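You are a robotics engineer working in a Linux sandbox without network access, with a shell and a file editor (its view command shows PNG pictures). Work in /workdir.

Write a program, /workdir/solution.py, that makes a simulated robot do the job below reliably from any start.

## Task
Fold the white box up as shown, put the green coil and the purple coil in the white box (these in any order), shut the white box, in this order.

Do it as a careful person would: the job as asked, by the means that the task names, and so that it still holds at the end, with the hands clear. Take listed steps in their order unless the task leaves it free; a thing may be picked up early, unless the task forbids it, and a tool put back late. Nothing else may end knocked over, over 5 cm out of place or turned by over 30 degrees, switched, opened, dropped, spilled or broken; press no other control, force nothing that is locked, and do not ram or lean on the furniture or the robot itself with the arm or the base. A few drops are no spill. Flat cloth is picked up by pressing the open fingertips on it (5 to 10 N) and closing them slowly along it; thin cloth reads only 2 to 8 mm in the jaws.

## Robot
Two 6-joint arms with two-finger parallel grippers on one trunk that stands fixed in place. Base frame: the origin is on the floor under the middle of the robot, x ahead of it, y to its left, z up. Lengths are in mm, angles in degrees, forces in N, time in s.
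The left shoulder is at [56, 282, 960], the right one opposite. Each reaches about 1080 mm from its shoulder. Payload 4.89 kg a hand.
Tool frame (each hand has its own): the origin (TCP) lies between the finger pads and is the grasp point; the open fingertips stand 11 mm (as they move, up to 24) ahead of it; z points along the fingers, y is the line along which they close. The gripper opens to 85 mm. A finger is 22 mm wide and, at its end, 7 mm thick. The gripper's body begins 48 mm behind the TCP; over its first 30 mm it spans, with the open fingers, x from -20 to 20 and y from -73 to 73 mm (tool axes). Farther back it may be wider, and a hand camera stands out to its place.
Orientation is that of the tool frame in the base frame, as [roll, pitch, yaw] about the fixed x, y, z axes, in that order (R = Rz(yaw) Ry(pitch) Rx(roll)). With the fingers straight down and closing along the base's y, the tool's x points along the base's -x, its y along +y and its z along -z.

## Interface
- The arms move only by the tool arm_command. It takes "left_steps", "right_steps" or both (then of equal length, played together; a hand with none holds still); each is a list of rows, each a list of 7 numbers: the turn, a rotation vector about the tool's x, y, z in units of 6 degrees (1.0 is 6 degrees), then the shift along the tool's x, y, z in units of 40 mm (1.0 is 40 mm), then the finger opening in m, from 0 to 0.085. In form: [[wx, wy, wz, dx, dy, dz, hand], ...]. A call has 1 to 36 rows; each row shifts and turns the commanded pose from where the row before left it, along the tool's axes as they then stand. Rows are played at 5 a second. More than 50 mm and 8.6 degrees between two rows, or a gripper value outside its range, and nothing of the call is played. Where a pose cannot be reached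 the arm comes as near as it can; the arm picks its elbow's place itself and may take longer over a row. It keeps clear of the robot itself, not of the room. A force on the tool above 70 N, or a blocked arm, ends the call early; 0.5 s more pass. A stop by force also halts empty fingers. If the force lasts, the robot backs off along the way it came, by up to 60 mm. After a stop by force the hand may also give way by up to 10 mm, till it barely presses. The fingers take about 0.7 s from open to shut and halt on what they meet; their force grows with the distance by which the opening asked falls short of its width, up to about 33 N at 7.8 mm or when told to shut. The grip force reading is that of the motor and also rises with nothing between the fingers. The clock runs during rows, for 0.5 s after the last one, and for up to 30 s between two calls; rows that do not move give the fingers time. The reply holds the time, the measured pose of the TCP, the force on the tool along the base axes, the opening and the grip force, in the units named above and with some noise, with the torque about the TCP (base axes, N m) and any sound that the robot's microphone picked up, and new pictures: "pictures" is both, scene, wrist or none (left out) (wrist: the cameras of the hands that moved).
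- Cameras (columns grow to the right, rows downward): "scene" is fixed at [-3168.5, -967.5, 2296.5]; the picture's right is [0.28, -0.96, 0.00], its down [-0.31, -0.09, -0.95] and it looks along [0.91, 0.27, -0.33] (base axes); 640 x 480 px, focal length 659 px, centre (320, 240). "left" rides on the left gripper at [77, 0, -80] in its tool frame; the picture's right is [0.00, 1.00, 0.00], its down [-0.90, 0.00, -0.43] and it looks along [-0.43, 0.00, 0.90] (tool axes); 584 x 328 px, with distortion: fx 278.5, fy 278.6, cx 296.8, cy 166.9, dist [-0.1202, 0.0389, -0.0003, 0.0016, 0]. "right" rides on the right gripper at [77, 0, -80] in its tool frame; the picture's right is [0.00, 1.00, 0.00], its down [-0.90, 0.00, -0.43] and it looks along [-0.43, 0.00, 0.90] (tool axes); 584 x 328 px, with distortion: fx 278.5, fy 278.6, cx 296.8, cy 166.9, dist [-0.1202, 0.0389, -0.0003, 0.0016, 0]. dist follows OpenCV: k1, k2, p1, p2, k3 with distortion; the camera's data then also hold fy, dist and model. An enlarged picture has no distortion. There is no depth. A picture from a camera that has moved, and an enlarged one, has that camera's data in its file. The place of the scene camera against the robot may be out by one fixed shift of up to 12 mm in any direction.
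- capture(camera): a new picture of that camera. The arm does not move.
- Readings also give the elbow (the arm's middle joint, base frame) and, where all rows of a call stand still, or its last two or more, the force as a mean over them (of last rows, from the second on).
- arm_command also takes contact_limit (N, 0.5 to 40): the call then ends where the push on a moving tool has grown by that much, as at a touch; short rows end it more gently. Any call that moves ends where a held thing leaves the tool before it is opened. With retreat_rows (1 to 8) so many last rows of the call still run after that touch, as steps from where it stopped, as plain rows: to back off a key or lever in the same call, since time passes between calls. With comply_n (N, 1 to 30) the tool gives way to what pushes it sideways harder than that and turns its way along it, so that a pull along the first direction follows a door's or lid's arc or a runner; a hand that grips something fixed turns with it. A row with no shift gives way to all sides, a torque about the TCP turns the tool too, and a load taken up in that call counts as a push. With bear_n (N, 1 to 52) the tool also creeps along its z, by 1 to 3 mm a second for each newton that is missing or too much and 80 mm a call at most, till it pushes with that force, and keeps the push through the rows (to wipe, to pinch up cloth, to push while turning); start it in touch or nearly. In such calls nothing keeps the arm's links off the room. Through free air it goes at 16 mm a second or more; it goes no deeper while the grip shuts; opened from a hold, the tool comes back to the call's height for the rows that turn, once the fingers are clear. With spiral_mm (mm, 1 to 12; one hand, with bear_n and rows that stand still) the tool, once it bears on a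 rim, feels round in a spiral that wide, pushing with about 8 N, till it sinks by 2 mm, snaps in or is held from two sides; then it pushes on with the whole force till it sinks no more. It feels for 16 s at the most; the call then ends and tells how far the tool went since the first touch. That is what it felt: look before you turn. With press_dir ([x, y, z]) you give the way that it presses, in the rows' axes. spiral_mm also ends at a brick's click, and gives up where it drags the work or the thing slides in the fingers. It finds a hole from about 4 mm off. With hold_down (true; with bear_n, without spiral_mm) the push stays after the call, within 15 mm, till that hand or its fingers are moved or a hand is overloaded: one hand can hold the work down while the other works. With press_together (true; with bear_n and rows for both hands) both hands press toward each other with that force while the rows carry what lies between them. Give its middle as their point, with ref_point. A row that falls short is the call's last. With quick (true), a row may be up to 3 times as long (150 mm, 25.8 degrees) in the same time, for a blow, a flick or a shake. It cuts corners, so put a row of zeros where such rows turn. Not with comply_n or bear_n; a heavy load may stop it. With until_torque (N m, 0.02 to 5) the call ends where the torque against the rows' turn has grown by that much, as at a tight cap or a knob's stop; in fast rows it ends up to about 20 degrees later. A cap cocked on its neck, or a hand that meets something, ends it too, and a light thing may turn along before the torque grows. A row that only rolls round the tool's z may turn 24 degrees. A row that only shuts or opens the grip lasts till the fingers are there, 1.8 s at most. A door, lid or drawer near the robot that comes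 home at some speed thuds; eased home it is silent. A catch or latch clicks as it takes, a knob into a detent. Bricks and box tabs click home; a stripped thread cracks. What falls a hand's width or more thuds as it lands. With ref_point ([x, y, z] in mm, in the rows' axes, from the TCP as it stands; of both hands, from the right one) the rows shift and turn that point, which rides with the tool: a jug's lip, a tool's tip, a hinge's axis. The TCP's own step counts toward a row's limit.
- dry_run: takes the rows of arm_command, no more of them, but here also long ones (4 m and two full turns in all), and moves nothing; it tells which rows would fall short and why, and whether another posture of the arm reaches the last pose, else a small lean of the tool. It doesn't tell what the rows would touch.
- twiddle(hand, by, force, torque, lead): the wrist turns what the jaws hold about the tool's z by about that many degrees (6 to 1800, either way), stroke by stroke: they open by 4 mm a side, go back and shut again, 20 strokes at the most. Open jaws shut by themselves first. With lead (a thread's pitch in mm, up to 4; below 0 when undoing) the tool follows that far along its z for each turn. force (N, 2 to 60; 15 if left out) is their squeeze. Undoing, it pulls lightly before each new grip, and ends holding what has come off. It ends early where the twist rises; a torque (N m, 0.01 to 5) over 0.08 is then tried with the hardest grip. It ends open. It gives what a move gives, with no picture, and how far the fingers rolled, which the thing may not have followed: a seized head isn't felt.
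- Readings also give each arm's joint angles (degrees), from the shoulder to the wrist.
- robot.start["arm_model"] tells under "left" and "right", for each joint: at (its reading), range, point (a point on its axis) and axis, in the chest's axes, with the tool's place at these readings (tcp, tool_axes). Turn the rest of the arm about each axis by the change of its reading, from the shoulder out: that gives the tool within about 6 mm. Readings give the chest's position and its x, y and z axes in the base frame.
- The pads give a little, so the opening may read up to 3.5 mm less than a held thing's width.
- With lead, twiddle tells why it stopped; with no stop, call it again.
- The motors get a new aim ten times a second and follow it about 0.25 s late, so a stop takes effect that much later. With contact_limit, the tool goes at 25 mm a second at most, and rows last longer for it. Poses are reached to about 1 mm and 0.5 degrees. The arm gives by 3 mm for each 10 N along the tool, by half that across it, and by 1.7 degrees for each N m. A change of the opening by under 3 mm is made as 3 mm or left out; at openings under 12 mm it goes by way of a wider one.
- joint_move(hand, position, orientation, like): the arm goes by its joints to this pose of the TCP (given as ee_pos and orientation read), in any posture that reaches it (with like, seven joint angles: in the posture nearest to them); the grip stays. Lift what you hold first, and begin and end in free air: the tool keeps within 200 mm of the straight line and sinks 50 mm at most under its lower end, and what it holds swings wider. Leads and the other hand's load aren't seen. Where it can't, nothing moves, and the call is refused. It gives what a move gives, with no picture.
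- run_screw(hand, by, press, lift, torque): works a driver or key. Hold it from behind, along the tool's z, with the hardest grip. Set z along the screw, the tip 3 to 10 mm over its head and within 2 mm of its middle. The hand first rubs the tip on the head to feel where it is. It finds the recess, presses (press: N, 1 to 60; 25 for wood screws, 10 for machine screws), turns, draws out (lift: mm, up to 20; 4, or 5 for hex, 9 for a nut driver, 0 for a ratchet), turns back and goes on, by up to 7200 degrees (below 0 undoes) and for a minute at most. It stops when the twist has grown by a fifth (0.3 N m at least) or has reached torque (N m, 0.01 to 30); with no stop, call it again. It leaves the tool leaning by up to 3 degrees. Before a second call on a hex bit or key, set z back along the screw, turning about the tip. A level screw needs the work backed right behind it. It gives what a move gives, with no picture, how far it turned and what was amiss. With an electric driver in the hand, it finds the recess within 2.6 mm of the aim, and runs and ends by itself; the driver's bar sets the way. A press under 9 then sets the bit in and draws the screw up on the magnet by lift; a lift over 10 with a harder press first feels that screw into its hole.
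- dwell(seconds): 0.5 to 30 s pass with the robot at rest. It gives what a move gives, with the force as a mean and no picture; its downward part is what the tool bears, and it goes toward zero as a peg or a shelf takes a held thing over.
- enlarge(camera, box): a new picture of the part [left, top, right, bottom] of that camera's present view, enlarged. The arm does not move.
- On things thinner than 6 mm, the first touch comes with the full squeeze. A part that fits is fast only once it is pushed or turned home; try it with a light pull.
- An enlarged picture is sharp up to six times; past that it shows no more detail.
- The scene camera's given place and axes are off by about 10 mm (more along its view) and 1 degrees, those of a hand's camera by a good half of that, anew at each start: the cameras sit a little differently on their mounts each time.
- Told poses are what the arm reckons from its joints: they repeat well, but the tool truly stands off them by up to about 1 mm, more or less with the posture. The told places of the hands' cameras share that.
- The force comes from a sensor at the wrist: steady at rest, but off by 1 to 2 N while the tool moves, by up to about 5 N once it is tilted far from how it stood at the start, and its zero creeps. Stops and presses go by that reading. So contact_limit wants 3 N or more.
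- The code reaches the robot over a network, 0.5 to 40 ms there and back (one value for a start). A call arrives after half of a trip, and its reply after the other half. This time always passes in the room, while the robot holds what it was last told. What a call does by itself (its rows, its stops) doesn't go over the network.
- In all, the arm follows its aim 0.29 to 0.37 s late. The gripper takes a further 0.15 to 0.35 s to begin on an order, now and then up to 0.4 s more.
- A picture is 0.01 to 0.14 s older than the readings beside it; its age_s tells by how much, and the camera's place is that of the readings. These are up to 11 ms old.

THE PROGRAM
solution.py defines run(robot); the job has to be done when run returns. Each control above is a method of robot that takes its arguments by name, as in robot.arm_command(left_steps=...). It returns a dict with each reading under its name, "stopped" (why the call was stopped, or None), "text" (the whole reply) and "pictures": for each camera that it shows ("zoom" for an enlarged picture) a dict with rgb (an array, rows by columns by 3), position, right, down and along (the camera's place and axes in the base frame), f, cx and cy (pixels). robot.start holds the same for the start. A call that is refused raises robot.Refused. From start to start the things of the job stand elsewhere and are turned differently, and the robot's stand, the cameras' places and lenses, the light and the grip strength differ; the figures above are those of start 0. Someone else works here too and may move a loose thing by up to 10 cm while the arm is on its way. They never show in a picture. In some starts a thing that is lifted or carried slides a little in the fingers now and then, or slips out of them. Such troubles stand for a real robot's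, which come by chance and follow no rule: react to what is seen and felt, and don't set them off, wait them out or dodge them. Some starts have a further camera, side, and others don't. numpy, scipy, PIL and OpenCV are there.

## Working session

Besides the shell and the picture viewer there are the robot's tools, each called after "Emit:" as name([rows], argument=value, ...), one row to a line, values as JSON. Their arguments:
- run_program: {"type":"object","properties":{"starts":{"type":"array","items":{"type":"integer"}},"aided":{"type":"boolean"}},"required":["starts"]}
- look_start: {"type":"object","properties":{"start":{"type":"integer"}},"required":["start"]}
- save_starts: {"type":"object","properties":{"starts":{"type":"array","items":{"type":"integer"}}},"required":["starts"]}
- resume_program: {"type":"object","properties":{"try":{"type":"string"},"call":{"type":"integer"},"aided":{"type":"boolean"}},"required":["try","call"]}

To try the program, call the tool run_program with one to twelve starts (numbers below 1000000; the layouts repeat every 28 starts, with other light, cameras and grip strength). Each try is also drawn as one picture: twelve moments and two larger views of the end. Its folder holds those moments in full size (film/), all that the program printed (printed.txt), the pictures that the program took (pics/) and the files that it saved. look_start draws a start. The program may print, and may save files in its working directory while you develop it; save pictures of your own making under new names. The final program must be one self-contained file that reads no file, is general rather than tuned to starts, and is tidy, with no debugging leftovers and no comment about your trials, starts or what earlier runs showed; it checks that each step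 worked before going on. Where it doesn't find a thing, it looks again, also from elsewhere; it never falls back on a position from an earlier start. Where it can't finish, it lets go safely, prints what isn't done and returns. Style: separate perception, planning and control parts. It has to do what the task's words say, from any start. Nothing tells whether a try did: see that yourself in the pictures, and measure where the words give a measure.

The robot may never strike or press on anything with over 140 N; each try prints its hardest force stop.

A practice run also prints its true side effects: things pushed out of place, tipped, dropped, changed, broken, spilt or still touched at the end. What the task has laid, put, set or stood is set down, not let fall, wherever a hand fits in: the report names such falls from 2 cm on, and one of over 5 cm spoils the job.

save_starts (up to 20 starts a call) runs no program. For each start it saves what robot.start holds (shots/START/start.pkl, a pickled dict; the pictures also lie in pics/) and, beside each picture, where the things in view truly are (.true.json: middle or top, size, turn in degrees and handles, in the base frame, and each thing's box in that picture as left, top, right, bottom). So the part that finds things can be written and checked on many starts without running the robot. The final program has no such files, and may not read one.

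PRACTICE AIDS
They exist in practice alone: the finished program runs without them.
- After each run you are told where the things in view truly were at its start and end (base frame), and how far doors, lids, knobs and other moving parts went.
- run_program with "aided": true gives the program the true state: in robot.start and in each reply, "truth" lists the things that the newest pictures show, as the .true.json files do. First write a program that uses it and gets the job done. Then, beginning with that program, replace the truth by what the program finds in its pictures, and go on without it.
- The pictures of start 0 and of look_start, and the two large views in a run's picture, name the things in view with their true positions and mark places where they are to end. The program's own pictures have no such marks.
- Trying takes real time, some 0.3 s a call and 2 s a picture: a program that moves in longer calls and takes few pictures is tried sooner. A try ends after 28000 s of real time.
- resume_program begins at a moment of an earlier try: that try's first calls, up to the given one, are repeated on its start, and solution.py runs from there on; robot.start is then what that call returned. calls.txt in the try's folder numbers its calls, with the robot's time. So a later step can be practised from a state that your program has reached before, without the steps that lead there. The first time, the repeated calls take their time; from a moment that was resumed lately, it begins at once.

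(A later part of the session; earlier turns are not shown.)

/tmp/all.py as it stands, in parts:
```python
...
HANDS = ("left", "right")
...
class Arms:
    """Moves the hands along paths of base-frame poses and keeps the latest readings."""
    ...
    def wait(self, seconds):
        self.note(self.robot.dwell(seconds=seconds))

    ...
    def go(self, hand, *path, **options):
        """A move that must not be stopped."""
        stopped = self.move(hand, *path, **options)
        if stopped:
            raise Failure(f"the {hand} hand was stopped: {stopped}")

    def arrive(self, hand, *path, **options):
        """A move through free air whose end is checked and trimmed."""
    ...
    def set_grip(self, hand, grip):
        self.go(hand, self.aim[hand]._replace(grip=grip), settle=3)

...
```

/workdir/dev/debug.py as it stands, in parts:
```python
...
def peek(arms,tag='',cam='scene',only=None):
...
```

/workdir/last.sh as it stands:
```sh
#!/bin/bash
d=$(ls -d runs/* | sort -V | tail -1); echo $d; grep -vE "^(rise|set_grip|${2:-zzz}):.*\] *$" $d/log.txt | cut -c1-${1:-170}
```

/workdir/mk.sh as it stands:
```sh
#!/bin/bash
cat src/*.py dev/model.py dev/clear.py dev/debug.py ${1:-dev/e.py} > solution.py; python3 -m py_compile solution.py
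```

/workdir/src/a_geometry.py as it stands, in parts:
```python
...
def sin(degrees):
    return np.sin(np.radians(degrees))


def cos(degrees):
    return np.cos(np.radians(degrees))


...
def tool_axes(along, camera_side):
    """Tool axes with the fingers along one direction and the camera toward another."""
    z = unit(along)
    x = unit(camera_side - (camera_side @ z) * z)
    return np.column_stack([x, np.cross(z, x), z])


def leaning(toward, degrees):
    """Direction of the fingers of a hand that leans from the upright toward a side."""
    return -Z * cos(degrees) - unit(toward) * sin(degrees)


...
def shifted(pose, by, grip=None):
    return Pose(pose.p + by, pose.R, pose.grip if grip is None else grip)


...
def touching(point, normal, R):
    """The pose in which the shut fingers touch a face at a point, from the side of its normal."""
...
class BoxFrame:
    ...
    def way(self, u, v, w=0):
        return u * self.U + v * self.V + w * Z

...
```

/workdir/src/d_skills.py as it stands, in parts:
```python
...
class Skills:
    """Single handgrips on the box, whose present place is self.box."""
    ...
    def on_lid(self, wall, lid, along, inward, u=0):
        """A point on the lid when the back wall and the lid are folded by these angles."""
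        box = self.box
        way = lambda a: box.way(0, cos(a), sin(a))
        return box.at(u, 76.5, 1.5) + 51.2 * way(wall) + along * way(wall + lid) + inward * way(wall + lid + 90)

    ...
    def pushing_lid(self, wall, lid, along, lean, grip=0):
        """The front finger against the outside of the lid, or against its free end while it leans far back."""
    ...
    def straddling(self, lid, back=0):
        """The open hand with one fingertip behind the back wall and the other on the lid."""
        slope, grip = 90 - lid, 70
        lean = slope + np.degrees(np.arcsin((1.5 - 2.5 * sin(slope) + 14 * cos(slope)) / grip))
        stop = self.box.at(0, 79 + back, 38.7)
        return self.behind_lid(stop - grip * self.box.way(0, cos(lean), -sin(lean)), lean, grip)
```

```bash
cd /workdir && ./last.sh 150 "come_down" | sed 's/ls9. rs9. lbe8. rbe8. fw90//' | grep -v "^come_down"
```

```text
runs/046_start2
  LOOK  674,80,742 y-1 t0  wt93 iw86
run:428 t=310 L p[679.8,410.1,889.5] e[0.0,0.2,-0.5] F[0.1,0.0,0.5] o0.0 | oF[0.1,0.1,0.3]  
press:216 t=319 R p[677.3,217.4,768.6] e[0.9,-0.3,-9.6] F[-6.3,-5.1,22.1] o0.0 | oF[0.2,0.0,0.4]  
  LOOK  674,80,742 y-1 t0  wt93 iw86
fold:260 t=327 L p[681.4,411.7,764.9] e[0.0,0.0,0.0] F[0.3,1.0,1.4] o0.0 | oF[-9.4,-6.7,36.5] stopped in row 6 (left hand): the force on the tool chan
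fold:264 t=329 L p[681.2,404.2,764.8] e[0.0,0.0,0.0] F[-0.6,3.0,1.3] o0.0 | oF[-9.4,-6.2,36.2] stopped in row 7 (left hand): the force on the tool cha
fold:271 t=331 L p[681.2,403.9,765.0] e[0.1,4.3,0.7] F[0.3,12.2,0.7] o0.0 | oF[-9.7,-6.9,36.4]  
fold:271 t=332 L p[681.2,403.8,765.0] e[0.1,5.3,0.8] F[0.0,15.4,2.5] o0.0 | oF[-9.6,-6.9,36.3]  
fold:284 t=338 L p[678.2,346.1,795.0] e[-0.4,0.7,0.6] F[0.9,3.1,1.6] o0.0 | oF[-9.4,-6.6,36.3]  
  LOOK max 674,80,742 y-1 t0  wt93 iw86 lf121
fold:287 t=349 L p[678.9,373.9,797.4] e[-0.2,0.1,0.3] F[0.4,0.9,0.0] o0.0 | oF[-9.0,-6.4,36.0]  
  LOOK  674,80,742 y-1 t0  wt93 iw86 lf71
fold:260 t=357 L p[812.2,299.8,765.1] e[0.0,0.0,0.0] F[0.3,1.0,1.5] o0.0 | oF[-8.6,-6.1,35.9] stopped in row 6 (left hand): the force on the tool chan
fold:264 t=359 L p[805.6,300.2,765.3] e[0.0,0.0,0.0] F[0.4,0.7,0.4] o0.0 | oF[-8.9,-6.7,36.1] stopped in row 6 (left hand): the force on the tool chan
fold:271 t=360 L p[804.9,300.7,765.2] e[4.6,0.4,2.8] F[14.5,-0.5,2.7] o0.0 | oF[-9.0,-6.1,36.4]  
fold:284 t=366 L p[730.6,300.7,777.5] e[0.2,-0.3,1.5] F[1.3,0.3,3.7] o0.0 | oF[-8.7,-5.1,35.9]  
  LOOK max 676,80,742 y-1 t0  wt93 iw86 rlw163 lf71
fold:287 t=377 L p[774.6,300.2,797.3] e[0.1,-0.1,-0.3] F[-0.2,1.0,0.2] o0.0 | oF[-8.7,-4.7,36.5]  
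  LOOK  676,80,742 y-1 t0  wt93 iw86 rlw97 lf71
fold:262 t=384 L p[545.2,304.6,762.3] e[-0.6,0.3,0.8] F[0.4,0.7,0.5] o0.0 | oF[-8.5,-4.5,36.0]  
fold:264 t=385 L p[553.0,304.8,762.7] e[0.0,0.0,0.0] F[-2.0,1.5,1.2] o0.0 | oF[-8.4,-4.3,36.1] stopped in row 6 (left hand): the force on the tool cha
fold:271 t=387 L p[554.2,305.3,762.9] e[-3.2,0.6,-1.4] F[-7.7,2.5,0.2] o0.0 | oF[-6.2,-3.8,35.1]  
fold:271 t=388 L p[556.0,305.9,763.3] e[-3.7,1.2,-1.7] F[-10.1,3.2,0.6] o0.0 | oF[-3.6,-3.3,34.5]  
fold:271 t=390 L p[556.8,306.0,763.6] e[-4.2,1.3,-1.9] F[-11.8,5.3,0.6] o0.0 | oF[-1.9,-3.3,34.0]  
fold:284 t=395 L p[630.8,302.8,777.2] e[-0.4,-0.0,1.2] F[-0.3,0.5,4.0] o0.0 | oF[-0.1,-3.1,34.2]  
  LOOK max 676,80,742 y-2 t0  wt93 iw86 llw163 rlw97
fold:287 t=406 L p[586.9,303.8,797.6] e[-0.3,0.2,0.0] F[0.1,0.7,0.4] o0.0 | oF[-0.5,-3.3,34.2]  
  LOOK  676,80,742 y-2 t0  wt93 iw86 llw97 rlw97 lf71
run:434 t=409 L p[687.9,409.8,890.5] e[0.4,0.0,0.5] F[0.1,0.7,0.5] o0.0 | oF[-0.8,-3.6,34.3]  
  LOOK  676,80,742 y-2 t0  wt93 iw86 llw97 rlw97 lf71
raise_lid:314 t=426 L p[750.8,299.6,771.6] e[-1.3,0.2,0.6] F[1.2,0.1,-1.5] o26.0 | oF[-1.2,1.9,1.3]  
  LOOK  676,80,742 y-2 t0  wt93 iw88 llw97 rlw97 lf71
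raise_lid:316 t=432 L p[744.3,125.2,888.1] e[-1.7,0.6,1.2] F[3.1,2.6,3.6] o2.8 | oF[-3.2,0.0,1.0]  
  LOOK  676,79,742 y-2 t0 ls90 rs90 fw90 wt92 iw88 llw97 rlw98 lf71
raise_lid:318 t=441 L p[747.5,228.5,870.6] e[-2.1,-0.9,1.3] F[2.6,2.5,2.3] o2.8 | oF[-2.4,-0.5,1.1]  
raise_lid:320 t=444 L p[741.9,231.5,939.9] e[-2.4,-0.8,0.9] F[0.4,1.1,0.1] o26.0 | oF[-0.7,1.8,1.5]  
  LOOK  676,80,742 y-2 t0  wt92 iw88 bw41 llw97 rlw97 lf71
  LOOK  676,80,742 y-2 t0  wt92 iw88 bw41 llw97 rlw97 lf71
  LOOK  676,80,742 y-2 t0  wt92 iw88 bw41 llw97 rlw97 lf71
run:439 t=456 L p[675.5,72.1,894.0] e[-0.2,1.1,0.4] F[0.3,2.2,0.1] o0.0 | oF[-0.8,1.1,1.0]  
  LOOK  676,79,742 y-2 t0 ls90 rs90 fw90 wt92 iw88 L50 llw97 lf71
run:440 t=458 L p[677.4,126.9,852.3] e[-0.2,0.8,1.8] F[0.5,1.2,1.0] o0.0 | oF[-1.2,1.7,0.8]  
  LOOK  676,79,742 y-2 t0 ls90 rs90 fw90 wt92 iw88 L49 llw97 lf71
run:441 t=461 L p[678.2,155.3,829.5] e[-0.4,0.9,1.1] F[0.3,1.0,0.7] o70.8 | oF[-1.1,1.4,1.1]  
  LOOK  676,79,742 y-2 t0 ls90 rs90 fw90 wt92 iw88 L49 llw97 lf71
run:442 t=463 L p[678.4,148.1,816.6] e[0.1,1.0,1.1] F[0.9,1.0,-0.5] o70.8 | oF[-0.8,1.0,1.2]  
  LOOK  676,79,742 y-2 t0 ls90 rs90 fw90 wt92 iw88 L49 llw97 lf71
run:443 t=468 R p[569.9,-89.6,834.7] e[0.3,-0.1,0.9] F[-1.2,2.5,1.0] o30.4 | oF[0.8,1.0,-0.4]  
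  LOOK  676,77,741 y-2 t0 ls90 rs90 fw89 wt91 iw88 L48 llw97 lf71
run:444 t=469 L p[677.8,138.0,812.2] e[-0.2,0.4,1.2] F[1.0,1.6,0.1] o70.8 | oF[-0.9,2.6,1.0]  
  LOOK  676,71,741 y-2 t0 ls90 rs90 fw89 wt91 iw88 L64 llw97 lf71
```

```bash
cd /workdir && ls runs/046_start2/film runs/046_start2/pics | tail -12; tail -12 runs/046_start2/calls.txt; cat sheet.py
```

```text
307_scene.json
307_scene.png
309_scene.json
309_scene.png
311_scene.json
311_scene.png
313_scene.json
313_scene.png
316_scene.json
316_scene.png
318_scene.json
318_scene.png
258 455.8 s capture
259 457.9 s arm_command
260 457.9 s capture
261 461.2 s arm_command
262 461.3 s capture
263 463.4 s arm_command
264 463.4 s capture
265 465.4 s arm_command
266 467.5 s arm_command
267 467.5 s capture
268 469.2 s arm_command
269 469.2 s capture
import sys, cv2, numpy as np
def sheet(files, out, cols=3, scale=1.0, labels=None):
    ims=[cv2.imread(f) for f in files]
    h=max(i.shape[0] for i in ims); w=max(i.shape[1] for i in ims)
    rows=(len(ims)+cols-1)//cols
    S=np.zeros((rows*h,cols*w,3),np.uint8)
    for k,i in enumerate(ims):
        r,c=divmod(k,cols)
        S[r*h:r*h+i.shape[0],c*w:c*w+i.shape[1]]=i
        cv2.putText(S,labels[k] if labels else files[k][-40:],(c*w+3,r*h+14),0,0.5,(0,255,255),1)
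    if scale!=1: S=cv2.resize(S,None,fx=scale,fy=scale,interpolation=cv2.INTER_AREA if scale<1 else cv2.INTER_CUBIC)
    cv2.imwrite(out,S)
if __name__=='__main__':
    sheet(sys.argv[4:],sys.argv[1],int(sys.argv[2]),float(sys.argv[3]))
```

View /workdir/runs/046_start2/film.png

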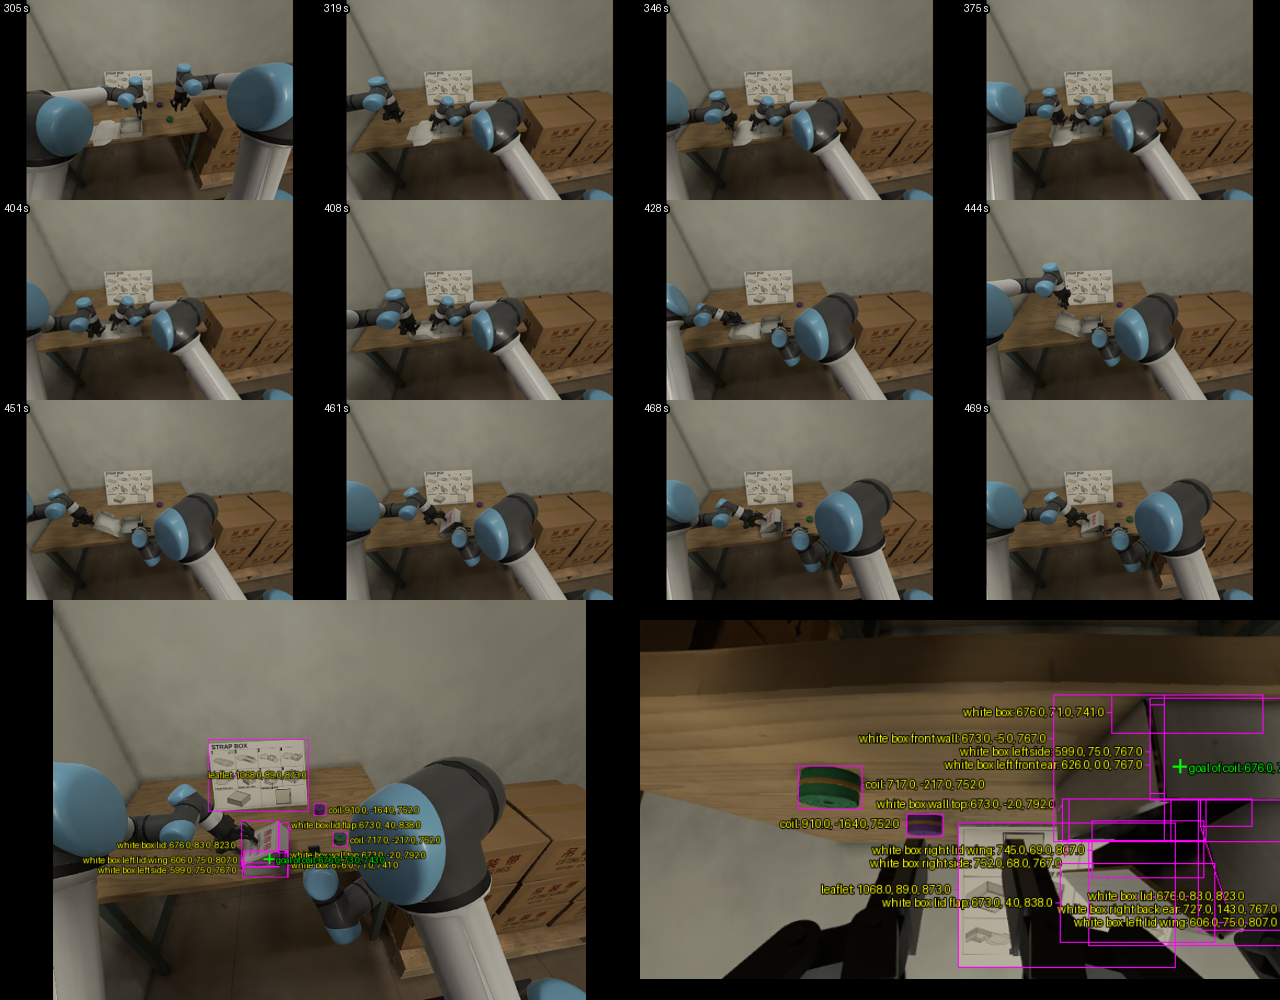

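```bash
cd /workdir && for r in 042 043; do sed -n '/^def run/,$p' runs/${r}_start2/solution.py; done; grep -v "^rise" runs/043_start2/log.txt | cut -c1-150 | tail -32
```

```text
def run(robot):
    arms=Arms(robot); s=Skills(arms); B=s.box=peek(arms); h='left'; arms.aim['right']=arms.aim['right']._replace(grip=0)
    p=s.pushing_lid(30,0)
    s.come_down(h,p,210); peek(arms)
    for a,c in(((30,0),(60,8)),((60,8),(75,20)),((75,20),(90,35)),((90,35),(90,50))):
        arms.go(h,*[s.pushing_lid(*x) for x in np.linspace(a,c,6)[1:]],settle=2); peek(arms)
    arms.set_grip('right',30); a=arms.aim['right']; arms.go('right',shifted(a,-70*a.R[:,2]),shifted(a,-70*a.R[:,2]-100*B.V)); peek(arms)
    a=arms.aim[h]; top=a.p[2]-24.5-740
    for w in (110,90,75,65,58,54,51):
        arms.go(h,shifted(a,(w-top)*Z),settle=2,step=6); peek(arms)
    arms.wait(8)
    for w in (60,120):
        arms.go(h,shifted(a,(w-top)*Z),settle=2,step=6); peek(arms)
    arms.wait(10); peek(arms)
def run(robot):
    arms=Arms(robot); s=Skills(arms); B=s.box=peek(arms); h='left'
    arms.move(h,shifted(arms.aim[h],-30*Z),contact_limit=4,step=2); peek(arms)
    arms.go(h,shifted(arms.aim[h],-2*Z),settle=2)
    R=tool_axes(leaning(-B.V,55),-B.V+Z); R=tool_axes(leaning(-B.V,55),-B.U)
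    at=lambda v:touching(B.at(0,v,68),-B.V,R)
    arms.go('right',shifted(at(-90),-50*B.V+30*Z)); arms.arrive('right',at(-80))
    for v in (-71,-68,-65,-62):
        arms.go('right',at(v),settle=2,step=2); peek(arms)
    arms.move(h,shifted(arms.aim[h],-8*Z),contact_limit=4,step=2); peek(arms)
    arms.go('right',at(-100),at(-160)); peek(arms)
    arms.move(h,shifted(arms.aim[h],-40*Z),contact_limit=10,step=2); peek(arms)
    arms.go(h,shifted(arms.aim[h],-5*Z),settle=2); peek(arms)
    arms.wait(10)
    for i in range(4):
        arms.go(h,shifted(arms.aim[h],6*Z),settle=2,step=3); peek(arms)
    arms.wait(20); peek(arms)
  LOOK  676,76,741 y-5 t0 ls90 rs90 lfe90 rfe90 lbe90 fw89 wt91 iw88 bw90 L68 llw97 rlw91 lf96
run:413 t=490 L p[674.9,74.8,846.1] e[0.0,0.0,0.0] F[0.5,1.6,1.5] o0.0 | oF[-1.2,2.5,0.9] stopped in row 6 (left hand): the force on the tool changed 
  LOOK  676,76,741 y-5 t0 ls90 rs90 lfe90 rfe90 lbe90 fw89 wt91 iw88 bw90 L73 llw97 rlw91 lf96
run:414 t=492 L p[674.9,74.8,845.9] e[0.0,0.0,1.8] F[-0.3,1.8,4.6] o0.0 | oF[-0.9,2.5,1.0]  
run:417 t=495 R p[661.4,-88.1,846.9] e[-0.3,-0.9,0.2] F[-1.7,-1.7,-0.6] o0.0 | oF[-0.7,1.6,4.9]  
run:417 t=496 R p[666.4,-27.5,817.0] e[-0.6,-0.1,0.3] F[-1.2,-1.6,-0.1] o0.0 | oF[-0.5,1.3,4.4]  
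run:419 t=498 R p[667.2,-18.8,816.7] e[-0.5,-0.3,-0.0] F[-1.1,-2.1,-0.4] o0.0 | oF[-0.4,1.9,4.7]  
  LOOK  676,76,741 y-5 t0 ls90 rs90 lfe90 rfe90 lbe90 fw89 wt91 iw89 bw90 L73 llw97 rlw91 lf96
run:419 t=500 R p[667.8,-15.9,816.6] e[-0.2,-0.4,-0.1] F[-1.2,-1.8,-0.5] o0.0 | oF[-0.3,1.9,4.7]  
  LOOK  676,76,741 y-5 t0 ls90 rs90 lfe90 rfe90 lbe90 fw89 wt91 iw89 bw90 L73 llw97 rlw91 lf96
run:419 t=501 R p[668.0,-12.8,816.8] e[-0.3,-0.3,0.1] F[-1.3,-2.2,-0.3] o0.0 | oF[-0.3,1.9,4.7]  
  LOOK  676,76,741 y-5 t0 ls90 rs90 lfe90 rfe90 lbe90 fw89 wt91 iw89 bw90 L73 llw97 rlw91 lf96
run:419 t=503 R p[668.6,-10.0,816.8] e[0.1,-0.5,0.1] F[-1.1,-2.4,-0.7] o0.0 | oF[0.7,2.0,1.5]  
  LOOK  676,76,741 y-5 t0 ls90 rs90 lfe90 rfe90 lbe90 fw89 wt91 iw89 bw90 L74 llw97 rlw91 lf102
run:420 t=505 L p[675.0,74.5,836.7] e[0.1,-0.3,0.6] F[0.0,1.4,2.3] o0.0 | oF[-1.0,-2.6,-0.8]  
  LOOK  676,76,741 y-5 t0 ls90 rs90 lfe90 rfe90 lbe90 fw89 wt91 iw89 bw90 L79 llw97 rlw91 lf103
run:421 t=506 R p[659.6,-106.9,817.0] e[-0.4,0.2,0.3] F[-1.2,-1.4,-0.4] o0.0 | oF[0.0,1.5,1.1]  
  LOOK  676,76,741 y-5 t0 ls90 rs90 lfe90 rfe90 lbe90 fw89 wt91 iw89 bw90 L79 llw97 rlw91 lf100
run:422 t=510 L p[675.2,74.4,815.2] e[0.0,0.0,0.0] F[0.4,0.6,1.6] o0.0 | oF[-1.3,-1.3,-0.2] stopped in row 15 (left hand): the force on the tool chang
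  LOOK  676,76,741 y-5 t0 ls90 rs90 lfe90 rfe90 lbe90 fw89 wt91 iw89 bw90 L92 llw97 rlw91 lf100
run:423 t=511 L p[675.2,74.7,814.8] e[0.0,0.3,4.6] F[-2.1,1.1,10.4] o0.0 | oF[-1.4,-1.3,-0.2]  
  LOOK  676,76,741 y-5 t0 ls90 rs90 lfe90 rfe90 lbe90 fw89 wt91 iw89 bw90 L93 llw97 rlw91 lf99
run:426 t=523 L p[675.1,74.6,816.2] e[-0.1,0.2,0.0] F[0.2,1.4,1.1] o0.0 | oF[-1.3,-1.3,-0.2]  
  LOOK  677,76,741 y-5 t0 ls90 rs90 lfe90 rfe90 lbe90 fw89 wt91 iw89 bw90 L92 llw97 rlw91 lf99
run:426 t=525 L p[675.3,74.5,821.6] e[0.1,0.1,-0.6] F[-0.2,1.5,0.3] o0.0 | oF[-1.4,-1.3,-0.2]  
  LOOK  677,76,741 y-5 t0 ls90 rs90 lfe90 rfe90 lbe90 fw89 wt91 iw89 bw90 L88 llw97 rlw91 lf99
run:426 t=526 L p[675.3,74.8,828.0] e[0.1,0.4,-0.2] F[-0.2,1.8,0.3] o0.0 | oF[-1.4,-1.4,-0.2]  
  LOOK  677,76,742 y-5 t0 ls90 rs90 lfe90 rfe90 lbe90 fw89 wt91 iw89 bw89 L86 llw97 rlw91 lf99
run:426 t=528 L p[675.3,74.9,834.1] e[0.1,0.5,-0.1] F[0.0,1.5,0.2] o0.0 | oF[-1.3,-1.4,-0.2]  
  LOOK  677,76,741 y-5 t0 ls90 rs90 lfe90 rfe90 lbe89 fw89 wt91 iw89 bw87 L84 llw97 rlw91 lf99
  LOOK  677,76,741 y-5 t0 ls90 rs90 lfe90 rfe90 lbe89 fw89 wt91 iw89 bw87 L84 llw97 rlw91 lf99
```

```bash
cd /workdir && python3 - <<'E'
s=open('src/d_skills.py').read()
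s=s.replace("slope, grip = 90 - lid, 70","slope, grip = 90 - lid, np.interp(lid, [52, 70, 90], [80, 74, 68])")
open('src/d_skills.py','w').write(s)
E
cat > dev/e.py <<'E'
def run(robot):
    arms=Arms(robot); s=Skills(arms); B=s.box=peek(arms); h='left'
    for x in HANDS: arms.aim[x]=arms.aim[x]._replace(grip=0)
    o='ls fw wt iw bw L llw rlw lf'
    pk=lambda:peek(arms,only=o)
    arms.go(h,s.pushing_lid(90,52,67,25),step=10); pk()
    arms.go(h,*[s.pushing_lid(90,52,67,25,g) for g in np.linspace(8,80,10)],settle=3); pk()
    arms.go(h,s.pushing_lid(90,52,68,38,80),s.straddling(52),s.straddling(54),settle=2); pk()
    arms.set_grip('right',30); a=arms.aim['right']; arms.go('right',shifted(a,-70*a.R[:,2]),shifted(a,-70*a.R[:,2]-100*B.V)); pk()
    arms.go(h,*map(s.straddling,(58,64,70)),settle=2); pk()
    R=tool_axes(leaning(-B.V,55),-B.U)
    at=lambda v:touching(B.at(0,v,73),-B.V,R)
    arms.arrive('right',at(-110))
    for v in (-75,-64):
        arms.go('right',at(v),settle=2,step=4); pk()
    for L in (75,80):
        arms.go(h,s.straddling(L),settle=2); pk()
    arms.go('right',at(-100),at(-160)); pk()
    for L in (86,90,93):
        arms.go(h,s.straddling(L),settle=2); pk()
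    arms.wait(10); pk()
    for i in range(3):
        arms.go(h,shifted(arms.aim[h],5*Z),settle=2,step=3); pk()
    arms.go(h,shifted(arms.aim[h],50*Z+10*B.V)); pk()
    arms.wait(30); pk()
E
./mk.sh
```

```text
(no output)
```

Emit:
resume_program(try="046_start2", call=258, aided=true)

```text
start 2: the program ran to its end; ended at 535 s after 42 calls; force stops 0; side effects: strap box lid is still touched; picture: runs/047_start2/film.png
truly, at the start (base frame, mm): white box middle [804.0, 107.0, 741.0], turned -2.0 degrees; coil middle [717.0, -217.0, 752.0], turned 16.0 degrees; white box inside top [804.0, 109.0, 743.0], turned -2.0 degrees; coil middle [910.0, -164.0, 752.0], turned 82.0 degrees; white box left lid wing middle [720.0, 312.0, 741.0], turned to 0.0 degrees (shut 90.0, open 0.0); white box left back ear middle [706.0, 212.0, 741.0], turned to 0.0 degrees (shut 90.0, open 0.0); white box left side middle [702.0, 111.0, 741.0], turned to -0.0 degrees (shut 90.0, open 0.0); white box lid middle [812.0, 306.0, 741.0], turned to 0.0 degrees (shut 90.0, open 0.0); white box back wall middle [808.0, 209.0, 741.0], turned to -0.0 degrees (shut 90.0, open 0.0); white box lid flap middle [815.0, 398.0, 741.0], turned to 0.0 degrees (shut 90.0, open 0.0); white box left front ear middle [699.0, 8.0, 741.0], turned to -0.0 degrees (shut 90.0, open 0.0); white box right lid wing middle [903.0, 306.0, 741.0], turned to 0.0 degrees (shut 90.0, open 0.0); white box right back ear middle [910.0, 205.0, 741.0], turned to 0.0 degrees (shut 90.0, open 0.0); white box inner wall middle [798.0, -53.0, 741.0], turned to 0.0 degrees (shut 90.0, open 0.0); white box wall top middle [799.0, -24.0, 741.0], turned to -0.0 degrees (shut 90.0, open 0.0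)
truly, at the end (base frame, mm): white box middle [676.0, 47.0, 742.0], turned -2.0 degrees; coil middle [717.0, -217.0, 752.0], turned 16.0 degrees; white box inside top [676.0, 49.0, 743.0], turned -2.0 degrees; coil middle [910.0, -164.0, 752.0], turned 82.0 degrees; white box lid middle [678.0, 101.0, 847.0], turned to 56.8 degrees (shut 90.0, open 0.0); white box wall top middle [673.0, -26.0, 792.0], turned to 90.6 degrees (shut 90.0, open 0.0); white box left lid wing middle [608.0, 85.0, 839.0], turned to 96.7 degrees (shut 90.0, open 0.0); white box front wall middle [673.0, -30.0, 767.0], turned to 89.4 degrees (shut 90.0, open 0.0); white box right lid wing middle [747.0, 81.0, 839.0], turned to 96.9 degrees (shut 90.0, open 0.0); white box inner wall middle [674.0, -22.0, 767.0], turned to 88.6 degrees (shut 90.0, open 0.0); white box back wall middle [679.0, 133.0, 765.0], turned to 68.7 degrees (shut 90.0, open 0.0); white box lid flap middle [676.0, 38.0, 905.0], turned to 54.6 degrees (shut 90.0, open 0.0); white box left back ear middle [631.0, 123.0, 767.0], turned to 88.4 degrees (shut 90.0, open 0.0); white box right back ear middle [727.0, 120.0, 767.0], turned to 88.3 degrees (shut 90.0, open 0.0); white box left side middle [600.0, 50.0, 767.0], turned to 90.0 degrees (shut 90.0, open 0.0); white box right side middle [753.0, 44.0, 767.0], turned to 89.7 degrees (shut 90.0, open 0.0)
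truly, parts that move: white box left lid wing turns from 90 (shut) to 0 (open) degrees: 0 at the start, 0 to 162.9 on the way, 96.7 at the end; white box left back ear turns from 90 (shut) to 0 (open) degrees: 0 at the start, 0 to 90 on the way, 88.4 at the end; white box left side turns from 90 (shut) to 0 (open) degrees: -0 at the start, -0 to 91.4 on the way, 90 at the end; white box lid turns from 90 (shut) to 0 (open) degrees: 0 at the start, -0.2 to 85.9 on the way, 56.8 at the end; white box back wall turns from 90 (shut) to 0 (open) degrees: -0 at the start, -0.1 to 90.5 on the way, 68.7 at the end; white box lid flap turns from 90 (shut) to 0 (open) degrees: 0 at the start, 0 to 121.1 on the way, 54.6 at the end; white box left front ear turns from 90 (shut) to 0 (open) degrees: -0 at the start, -0 to -0 on the way, -0 at the end; white box right lid wing turns from 90 (shut) to 0 (open) degrees: 0 at the start, 0 to 163.3 on the way, 96.9 at the end
```

```bash
cd /workdir && ./last.sh 130 "come_down" 
```

```text
runs/047_start2
  LOOK  676,79,742 y-2 t0 ls90 rs90 fw90 wt92 iw88 L50 llw97 lf71
run:430 t=458 L p[676.6,114.8,859.0] e[-0.7,-0.1,0.5] F[0.6,1.0,0.8] o0.0 | oF[-1.0,1.5,0.9]  
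  LOOK  676,79,742 y-2 t0 ls90 fw90 wt92 iw88 L51 llw98 lf71
run:431 t=461 L p[678.1,146.1,831.3] e[-0.2,-0.1,0.1] F[0.9,1.5,1.5] o80.7 | oF[-1.2,1.2,1.2]  
  LOOK  676,79,742 y-2 t0 ls90 fw90 wt92 iw88 L51 llw98 lf71
run:432 t=464 L p[677.6,139.1,816.3] e[-0.5,0.3,0.4] F[1.1,2.6,0.5] o81.2 | oF[-1.1,0.0,1.2]  
  LOOK  676,79,742 y-2 t0 ls90 fw90 wt92 iw88 L52 llw99 lf71
run:433 t=468 R p[570.3,-89.7,834.3] e[0.7,0.1,0.4] F[-1.0,2.7,1.4] o30.4 | oF[0.7,1.0,-0.5]  
  LOOK  676,77,741 y-3 t0 ls90 fw89 wt91 iw89 L52 llw97 lf71
run:434 t=469 L p[677.6,133.2,810.8] e[-0.3,-0.7,0.2] F[0.7,1.2,0.1] o74.3 | oF[-0.9,2.7,1.2]  
  LOOK  676,74,741 y-3 t0 ls90 fw89 wt91 iw89 L68 llw97 lf71
run:437 t=473 R p[671.8,-54.7,821.9] e[0.5,0.0,0.2] F[-1.7,-2.2,-0.2] o0.0 | oF[0.3,1.2,0.1]  
run:439 t=476 R p[673.3,-19.6,821.2] e[0.7,0.2,-0.5] F[-0.9,-4.1,-2.1] o0.0 | oF[-0.5,3.0,4.3]  
  LOOK  677,74,741 y-3 t0 ls90 fw89 wt91 iw89 L65 llw97 lf90
run:439 t=477 R p[673.6,-8.5,820.7] e[0.7,0.3,-1.0] F[0.2,-4.3,-3.1] o0.0 | oF[-0.9,3.4,6.5]  
  LOOK  677,74,741 y-3 t0 ls90 fw89 wt91 iw89 L64 llw97 lf105
run:441 t=479 L p[678.1,133.6,815.5] e[0.2,1.1,6.6] F[-2.3,4.1,15.4] o74.8 | oF[0.3,-4.9,-7.0]  
  LOOK  677,74,741 y-3 t0 ls90 fw89 wt91 iw89 L64 llw97 lf104
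run:441 t=481 L p[677.5,130.8,809.3] e[-0.3,-0.3,2.3] F[-0.2,2.5,13.6] o74.8 | oF[-0.8,-4.5,-3.3]  
  LOOK  677,74,741 y-3 t0 ls90 fw89 wt91 iw89 bw85 L70 llw97 lf95
run:442 t=483 R p[669.1,-104.8,821.7] e[-0.5,-0.1,-0.0] F[-1.0,-1.9,-0.5] o0.0 | oF[0.1,1.6,0.6]  
  LOOK  676,57,741 y-3 t0 ls90 fw89 wt91 iw89 L74 llw97 lf68
run:444 t=485 L p[678.1,129.6,806.4] e[0.3,-0.1,1.7] F[0.1,1.0,2.6] o68.8 | oF[-1.3,-1.7,-0.3]  
  LOOK  676,57,741 y-3 t0 ls90 fw89 wt91 iw89 L82 llw97 lf61
run:444 t=486 L p[678.1,128.9,806.2] e[0.4,0.2,3.2] F[-0.9,0.7,6.0] o69.2 | oF[-1.3,-1.7,-0.4]  
  LOOK  676,57,741 y-3 t0 ls90 fw90 wt91 iw89 L85 llw97 lf49
run:444 t=488 L p[678.0,127.7,806.6] e[0.3,0.1,5.1] F[-2.0,1.4,9.5] o69.7 | oF[-1.3,-1.7,-0.3]  
  LOOK  676,57,741 y-3 t0 ls90 fw90 wt91 iw89 L85 llw97 lf39
  LOOK  677,57,741 y-3 t0 ls90 fw90 wt91 iw89 L86 llw97 lf35
run:447 t=500 L p[678.1,127.8,807.9] e[0.4,0.2,1.4] F[1.1,0.6,2.2] o68.8 | oF[-1.4,-1.7,-0.4]  
  LOOK  677,57,741 y-3 t0 ls90 fw90 wt91 iw89 L85 llw97 lf41
run:447 t=501 L p[678.1,127.8,811.9] e[0.4,0.2,0.4] F[0.1,1.7,0.2] o68.3 | oF[-1.4,-1.7,-0.3]  
  LOOK  677,57,741 y-3 t0 ls90 fw89 wt91 iw89 L81 llw97 lf54
run:447 t=503 L p[677.9,128.2,817.4] e[0.2,0.6,0.9] F[0.2,1.5,-0.1] o68.3 | oF[-1.4,-1.7,-0.4]  
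  LOOK  676,56,741 y-3 t0 ls90 fw89 wt91 iw89 L76 llw97 lf54
run:448 t=504 L p[678.1,137.9,867.1] e[0.1,0.4,0.6] F[0.1,1.2,-0.8] o68.3 | oF[-1.5,-1.8,-0.4]  
  LOOK  676,47,742 y-2 t0 ls90 fw89 wt91 iw89 bw69 L57 llw97 lf55
  LOOK  676,47,742 y-2 t0 ls90 fw89 wt91 iw89 bw69 L57 llw97 lf55
```

```bash
cd /workdir && cat >> src/d_skills.py <<'E'

    def on_flap(self, lid, flap, lever=26):
        """The shut fingers, leaning forward, against the outside of the lid's flap."""
        box = self.box
        along, outward = (box.way(0, cos(90 + lid + a), sin(90 + lid + a)) for a in (flap, flap - 90))
        return touching(self.on_lid(90, lid, 143, 0) + lever * along + 1.5 * outward, -box.V,
                        tool_axes(leaning(-box.V, 55), -box.U))
E
python3 - <<'E'
e=open('dev/e.py').read()
a=e.index("    arms.go(h,*map(s.straddling,(58"); b=e.index("    arms.go('right',at(-100)")
e=e[:a]+'''    R=tool_axes(leaning(-B.V,55),-B.U)
    at=lambda v,w=70:touching(B.at(0,v,w),-B.V,R)
    arms.arrive('right',at(-115,28)); arms.go('right',at(-78,28),step=6,settle=2); pk()
    arms.go(h,*map(s.straddling,(58,64,70)),settle=2); pk()
    arms.go('right',at(-100,28),at(-100,85),s.on_flap(70,55)); pk()
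    arms.go('right',*[s.on_flap(70,f) for f in range(62,101,6)],settle=2); pk()
    arms.go('right',s.on_flap(73,102),settle=2); pk()
    for L in (76,83):
        arms.go(h,s.straddling(L),settle=2); pk()
'''+e[b:]
open('dev/e.py','w').write(e)
E
./mk.sh
```

```text
(no output)
```

Emit:
resume_program(try="046_start2", call=258, aided=true)

```text
start 2: the program ran to its end; ended at 540 s after 47 calls; force stops 0; side effects: strap box lid is still touched; picture: runs/048_start2/film.png
truly, at the start (base frame, mm): white box middle [804.0, 107.0, 741.0], turned -2.0 degrees; coil middle [717.0, -217.0, 752.0], turned 16.0 degrees; white box inside top [804.0, 109.0, 743.0], turned -2.0 degrees; coil middle [910.0, -164.0, 752.0], turned 82.0 degrees; white box left lid wing middle [720.0, 312.0, 741.0], turned to 0.0 degrees (shut 90.0, open 0.0); white box left back ear middle [706.0, 212.0, 741.0], turned to 0.0 degrees (shut 90.0, open 0.0); white box left side middle [702.0, 111.0, 741.0], turned to -0.0 degrees (shut 90.0, open 0.0); white box lid middle [812.0, 306.0, 741.0], turned to 0.0 degrees (shut 90.0, open 0.0); white box back wall middle [808.0, 209.0, 741.0], turned to -0.0 degrees (shut 90.0, open 0.0); white box lid flap middle [815.0, 398.0, 741.0], turned to 0.0 degrees (shut 90.0, open 0.0); white box left front ear middle [699.0, 8.0, 741.0], turned to -0.0 degrees (shut 90.0, open 0.0); white box right lid wing middle [903.0, 306.0, 741.0], turned to 0.0 degrees (shut 90.0, open 0.0); white box right back ear middle [910.0, 205.0, 741.0], turned to 0.0 degrees (shut 90.0, open 0.0); white box inner wall middle [798.0, -53.0, 741.0], turned to 0.0 degrees (shut 90.0, open 0.0); white box wall top middle [799.0, -24.0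, 741.0], turned to -0.0 degrees (shut 90.0, open 0.0)
truly, at the end (base frame, mm): white box middle [676.0, 62.0, 742.0], turned -2.0 degrees; coil middle [717.0, -217.0, 752.0], turned 16.0 degrees; white box inside top [676.0, 63.0, 743.0], turned -2.0 degrees; coil middle [910.0, -164.0, 752.0], turned 82.0 degrees; white box lid middle [678.0, 104.0, 844.0], turned to 56.8 degrees (shut 90.0, open 0.0); white box left lid wing middle [608.0, 90.0, 834.0], turned to 96.9 degrees (shut 90.0, open 0.0); white box right lid wing middle [747.0, 85.0, 834.0], turned to 97.1 degrees (shut 90.0, open 0.0); white box wall top middle [673.0, -12.0, 793.0], turned to 90.5 degrees (shut 90.0, open 0.0); white box back wall middle [679.0, 145.0, 766.0], turned to 74.8 degrees (shut 90.0, open 0.0); white box front wall middle [673.0, -15.0, 767.0], turned to 89.4 degrees (shut 90.0, open 0.0); white box lid flap middle [675.0, 36.0, 894.0], turned to 57.2 degrees (shut 90.0, open 0.0); white box left back ear middle [631.0, 137.0, 767.0], turned to 88.7 degrees (shut 90.0, open 0.0); white box right back ear middle [727.0, 134.0, 767.0], turned to 88.6 degrees (shut 90.0, open 0.0); white box left side middle [600.0, 65.0, 767.0], turned to 90.0 degrees (shut 90.0, open 0.0); white box right side middle [753.0, 59.0, 767.0], turned to 89.7 degrees (shut 90.0, open 0.0); leaflet middle [1068.0, 89.0, 873.0], turned -92.0 degrees
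truly, parts that move: white box left lid wing turns from 90 (shut) to 0 (open) degrees: 0 at the start, 0 to 106 on the way, 96.9 at the end; white box left back ear turns from 90 (shut) to 0 (open) degrees: 0 at the start, 0 to 90 on the way, 88.7 at the end; white box left side turns from 90 (shut) to 0 (open) degrees: -0 at the start, -0 to 90 on the way, 90 at the end; white box lid turns from 90 (shut) to 0 (open) degrees: 0 at the start, 0 to 85.9 on the way, 56.8 at the end; white box back wall turns from 90 (shut) to 0 (open) degrees: -0 at the start, -0 to 90.5 on the way, 74.8 at the end; white box lid flap turns from 90 (shut) to 0 (open) degrees: 0 at the start, 0 to 94.3 on the way, 57.2 at the end; white box left front ear turns from 90 (shut) to 0 (open) degrees: -0 at the start, -0 to 89.6 on the way, 89.6 at the end; white box right lid wing turns from 90 (shut) to 0 (open) degrees: 0 at the start, 0 to 97.2 on the way, 97.1 at the end
```

```bash
cd /workdir && ./last.sh 130 "come_down" 
```

```text
runs/048_start2
  LOOK  676,79,742 y-2 t0 ls90 lfe90 lbe90 fw90 wt92 bw90 L50 llw97 rlw97 lf71
run:437 t=458 L p[676.8,114.7,858.9] e[-0.5,-0.2,0.4] F[0.4,1.0,1.2] o0.0 | oF[-0.8,1.8,1.2]  
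  LOOK  676,79,742 y-2 t0 ls90 fw90 wt92 bw90 L51 llw98 rlw97 lf71
run:438 t=461 L p[677.9,145.7,831.4] e[-0.4,-0.5,0.2] F[0.8,1.2,1.8] o81.2 | oF[-1.1,1.6,0.9]  
  LOOK  676,79,742 y-2 t0 ls90 fw90 wt92 bw90 L51 llw98 rlw97 lf71
run:439 t=464 L p[677.7,139.0,815.7] e[-0.4,0.2,-0.2] F[1.0,2.4,0.3] o80.7 | oF[-0.7,-0.0,1.1]  
  LOOK  676,79,742 y-2 t0 ls90 fw90 wt92 bw90 L52 llw100 rlw97 lf71
run:440 t=468 R p[570.3,-89.2,834.2] e[0.7,0.6,0.3] F[-0.9,2.5,1.2] o30.4 | oF[0.7,0.8,-0.5]  
  LOOK  676,77,741 y-3 t0 ls90 fw89 wt91 bw90 L52 llw97 rlw97 lf71
run:443 t=471 R p[671.5,-59.7,777.1] e[0.3,0.0,0.4] F[-1.3,-2.1,-0.2] o0.0 | oF[1.0,0.7,-0.6]  
run:443 t=474 R p[673.1,-23.1,777.1] e[0.7,-0.3,0.4] F[-1.2,-3.8,-0.1] o0.0 | oF[1.0,1.6,-0.9]  
  LOOK  676,77,742 y-2 t0 ls90 fw90 wt91 bw90 L52 llw97 rlw97 lf71
run:444 t=475 L p[677.4,133.5,810.5] e[-0.5,-0.4,-0.1] F[1.2,1.2,0.3] o74.8 | oF[-1.4,-2.6,-0.2]  
  LOOK  676,77,741 y-2 t0 ls90 fw89 wt91 bw90 L69 llw97 rlw97 lf71
run:445 t=477 R p[672.4,-25.2,836.7] e[0.0,-0.4,0.0] F[-1.0,-2.5,0.1] o0.0 | oF[0.8,0.7,0.1]  
  LOOK  676,76,741 y-2 t0 ls90 fw89 wt91 bw90 L68 llw97 rlw97 lf71
run:446 t=480 R p[673.2,-9.9,824.8] e[0.3,-0.4,-0.4] F[-0.8,-3.4,-0.0] o0.0 | oF[0.4,1.5,-0.4]  
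  LOOK  676,80,741 y-2 t0 ls90 fw89 wt91 bw90 L70 llw97 rlw97 lf91
run:447 t=481 R p[673.2,-9.2,817.9] e[0.3,-0.4,0.4] F[-1.1,-3.0,0.9] o0.0 | oF[0.5,1.7,-1.1]  
  LOOK  676,81,741 y-2 t0 ls90 fw89 wt91 bw90 L73 llw97 rlw97 lf94
run:449 t=482 L p[677.5,132.4,812.0] e[-0.4,0.2,3.5] F[-1.3,3.6,6.4] o72.9 | oF[-1.0,-3.6,0.1]  
  LOOK  676,81,741 y-2 t0 ls90 fw89 wt91 bw90 L72 llw97 rlw97 lf94
run:449 t=484 L p[677.9,130.3,815.2] e[0.1,-0.1,9.4] F[-4.8,4.7,19.0] o74.3 | oF[-0.7,-2.6,-0.1]  
  LOOK  676,81,741 y-2 t0 ls90 fw89 wt91 bw89 L74 llw97 rlw97 lf92
run:450 t=486 R p[669.7,-104.5,819.1] e[0.1,0.2,0.4] F[-0.9,-1.7,-0.5] o0.0 | oF[-5.2,4.9,18.9]  
  LOOK  677,81,741 y-2 t0 ls90 fw89 wt91 bw88 L74 llw97 rlw97 lf92
run:452 t=488 L p[677.9,129.5,815.6] e[0.1,-0.2,10.9] F[-4.7,5.6,23.8] o75.7 | oF[-1.1,-1.7,-0.5]  
  LOOK  677,81,741 y-2 t0 ls90 fw89 wt91 bw88 L75 llw97 rlw97 lf91
run:452 t=490 L p[677.2,128.3,804.7] e[-0.5,-0.4,1.7] F[-1.0,0.8,5.4] o69.9 | oF[-1.2,-1.5,-0.5]  
  LOOK  676,78,741 y-2 t0 ls90 fw90 wt90 bw90 L84 llw97 rlw97 lf48
run:452 t=492 L p[678.1,127.1,803.9] e[0.4,-0.5,2.4] F[-2.4,0.8,6.9] o70.8 | oF[-1.2,-1.8,-0.2]  
  LOOK  677,79,741 y-2 t0 ls90 fw90 wt90 bw90 L86 llw97 rlw97 lf40
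  LOOK  677,79,741 y-2 t0 ls90 fw90 wt90 bw90 L86 llw97 rlw97 lf38
run:455 t=505 L p[677.8,127.8,807.0] e[0.1,0.2,0.5] F[-0.3,1.8,3.1] o69.2 | oF[-1.1,-2.0,-0.1]  
  LOOK  677,77,741 y-2 t0 ls90 fw90 wt90 bw90 L84 llw97 rlw97 lf46
run:455 t=506 L p[677.9,127.9,810.9] e[0.2,0.3,-0.6] F[-0.0,2.1,1.3] o68.1 | oF[-1.2,-1.8,-0.3]  
  LOOK  677,69,741 y-2 t0 ls90 fw90 wt90 bw90 L83 llw97 rlw97 lf55
run:455 t=508 L p[677.7,127.8,815.8] e[0.0,0.2,-0.7] F[-0.0,1.5,0.1] o67.6 | oF[-1.2,-1.8,-0.2]  
  LOOK  676,67,741 y-2 t0 ls90 fw89 wt90 bw90 L79 llw97 rlw97 lf57
run:456 t=509 L p[677.9,138.3,865.9] e[-0.1,0.8,-0.6] F[0.2,1.5,-0.5] o67.6 | oF[-1.4,-1.5,-0.3]  
  LOOK  676,62,742 y-2 t0 ls90 fw89 wt90 bw75 L57 llw97 rlw97 lf57
  LOOK  676,62,742 y-2 t0 ls90 fw89 wt90 bw75 L57 llw97 rlw97 lf57
```

```bash
cd /workdir && sed -i 's/range(62,101,6)/range(62,111,6)/; s/s.on_flap(73,102)/s.on_flap(73,113)/' dev/e.py && ./mk.sh
```

```text
(no output)
```

Emit:
resume_program(try="046_start2", call=258, aided=true)

```text
start 2: the program ran to its end; ended at 538 s after 46 calls; force stops 0; side effects: none; picture: runs/049_start2/film.png
truly, at the start (base frame, mm): white box middle [804.0, 107.0, 741.0], turned -2.0 degrees; coil middle [717.0, -217.0, 752.0], turned 16.0 degrees; white box inside top [804.0, 109.0, 743.0], turned -2.0 degrees; coil middle [910.0, -164.0, 752.0], turned 82.0 degrees; white box left lid wing middle [720.0, 312.0, 741.0], turned to 0.0 degrees (shut 90.0, open 0.0); white box left back ear middle [706.0, 212.0, 741.0], turned to 0.0 degrees (shut 90.0, open 0.0); white box left side middle [702.0, 111.0, 741.0], turned to -0.0 degrees (shut 90.0, open 0.0); white box lid middle [812.0, 306.0, 741.0], turned to 0.0 degrees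 (shut 90.0, open 0.0); white box back wall middle [808.0, 209.0, 741.0], turned to -0.0 degrees (shut 90.0, open 0.0); white box lid flap middle [815.0, 398.0, 741.0], turned to 0.0 degrees (shut 90.0, open 0.0); white box left front ear middle [699.0, 8.0, 741.0], turned to -0.0 degrees (shut 90.0, open 0.0); white box right lid wing middle [903.0, 306.0, 741.0], turned to 0.0 degrees (shut 90.0, open 0.0); white box right back ear middle [910.0, 205.0, 741.0], turned to 0.0 degrees (shut 90.0, open 0.0); white box inner wall middle [798.0, -53.0, 741.0], turned to 0.0 degrees (shut 90.0, open 0.0); white box wall top middle [799.0, -24.0, 741.0], turned to -0.0 degrees (shut 90.0, open 0.0)
truly, at the end (base frame, mm): white box middle [677.0, 76.0, 742.0], turned -2.0 degrees; coil middle [717.0, -217.0, 752.0], turned 16.0 degrees; coil middle [910.0, -164.0, 752.0], turned 82.0 degrees; white box lid middle [677.0, 83.0, 790.0], turned to 94.6 degrees (shut 90.0, open 0.0); white box back wall middle [679.0, 154.0, 767.0], turned to 87.7 degrees (shut 90.0, open 0.0); white box left back ear middle [631.0, 151.0, 767.0], turned to 89.5 degrees (shut 90.0, open 0.0); white box wall top middle [674.0, 3.0, 792.0], turned to 90.6 degrees (shut 90.0, open 0.0); white box front wall middle [674.0, 0.0, 767.0], turned to 89.4 degrees (shut 90.0, open 0.0); white box lid flap middle [675.0, 11.0, 766.0], turned to 85.2 degrees (shut 90.0, open 0.0); white box left lid wing middle [607.0, 83.0, 770.0], turned to 96.6 degrees (shut 90.0, open 0.0); white box left side middle [600.0, 79.0, 767.0], turned to 90.0 degrees (shut 90.0, open 0.0); white box right side middle [753.0, 74.0, 767.0], turned to 89.8 degrees (shut 90.0, open 0.0); leaflet middle [1068.0, 89.0, 873.0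], turned -92.0 degrees
truly, parts that move: white box left lid wing turns from 90 (shut) to 0 (open) degrees: 0 at the start, 0 to 105.9 on the way, 96.6 at the end; white box left back ear turns from 90 (shut) to 0 (open) degrees: 0 at the start, 0 to 90 on the way, 89.5 at the end; white box left side turns from 90 (shut) to 0 (open) degrees: -0 at the start, -0 to 90 on the way, 90 at the end; white box lid turns from 90 (shut) to 0 (open) degrees: 0 at the start, 0 to 94.6 on the way, 94.6 at the end; white box back wall turns from 90 (shut) to 0 (open) degrees: -0 at the start, -0 to 90.5 on the way, 87.7 at the end; white box lid flap turns from 90 (shut) to 0 (open) degrees: 0 at the start, 0 to 105.2 on the way, 85.2 at the end; white box left front ear turns from 90 (shut) to 0 (open) degrees: -0 at the start, -0 to 89.6 on the way, 89.6 at the end; white box right lid wing turns from 90 (shut) to 0 (open) degrees: 0 at the start, 0 to 97.2 on the way, 96.7 at the end
```

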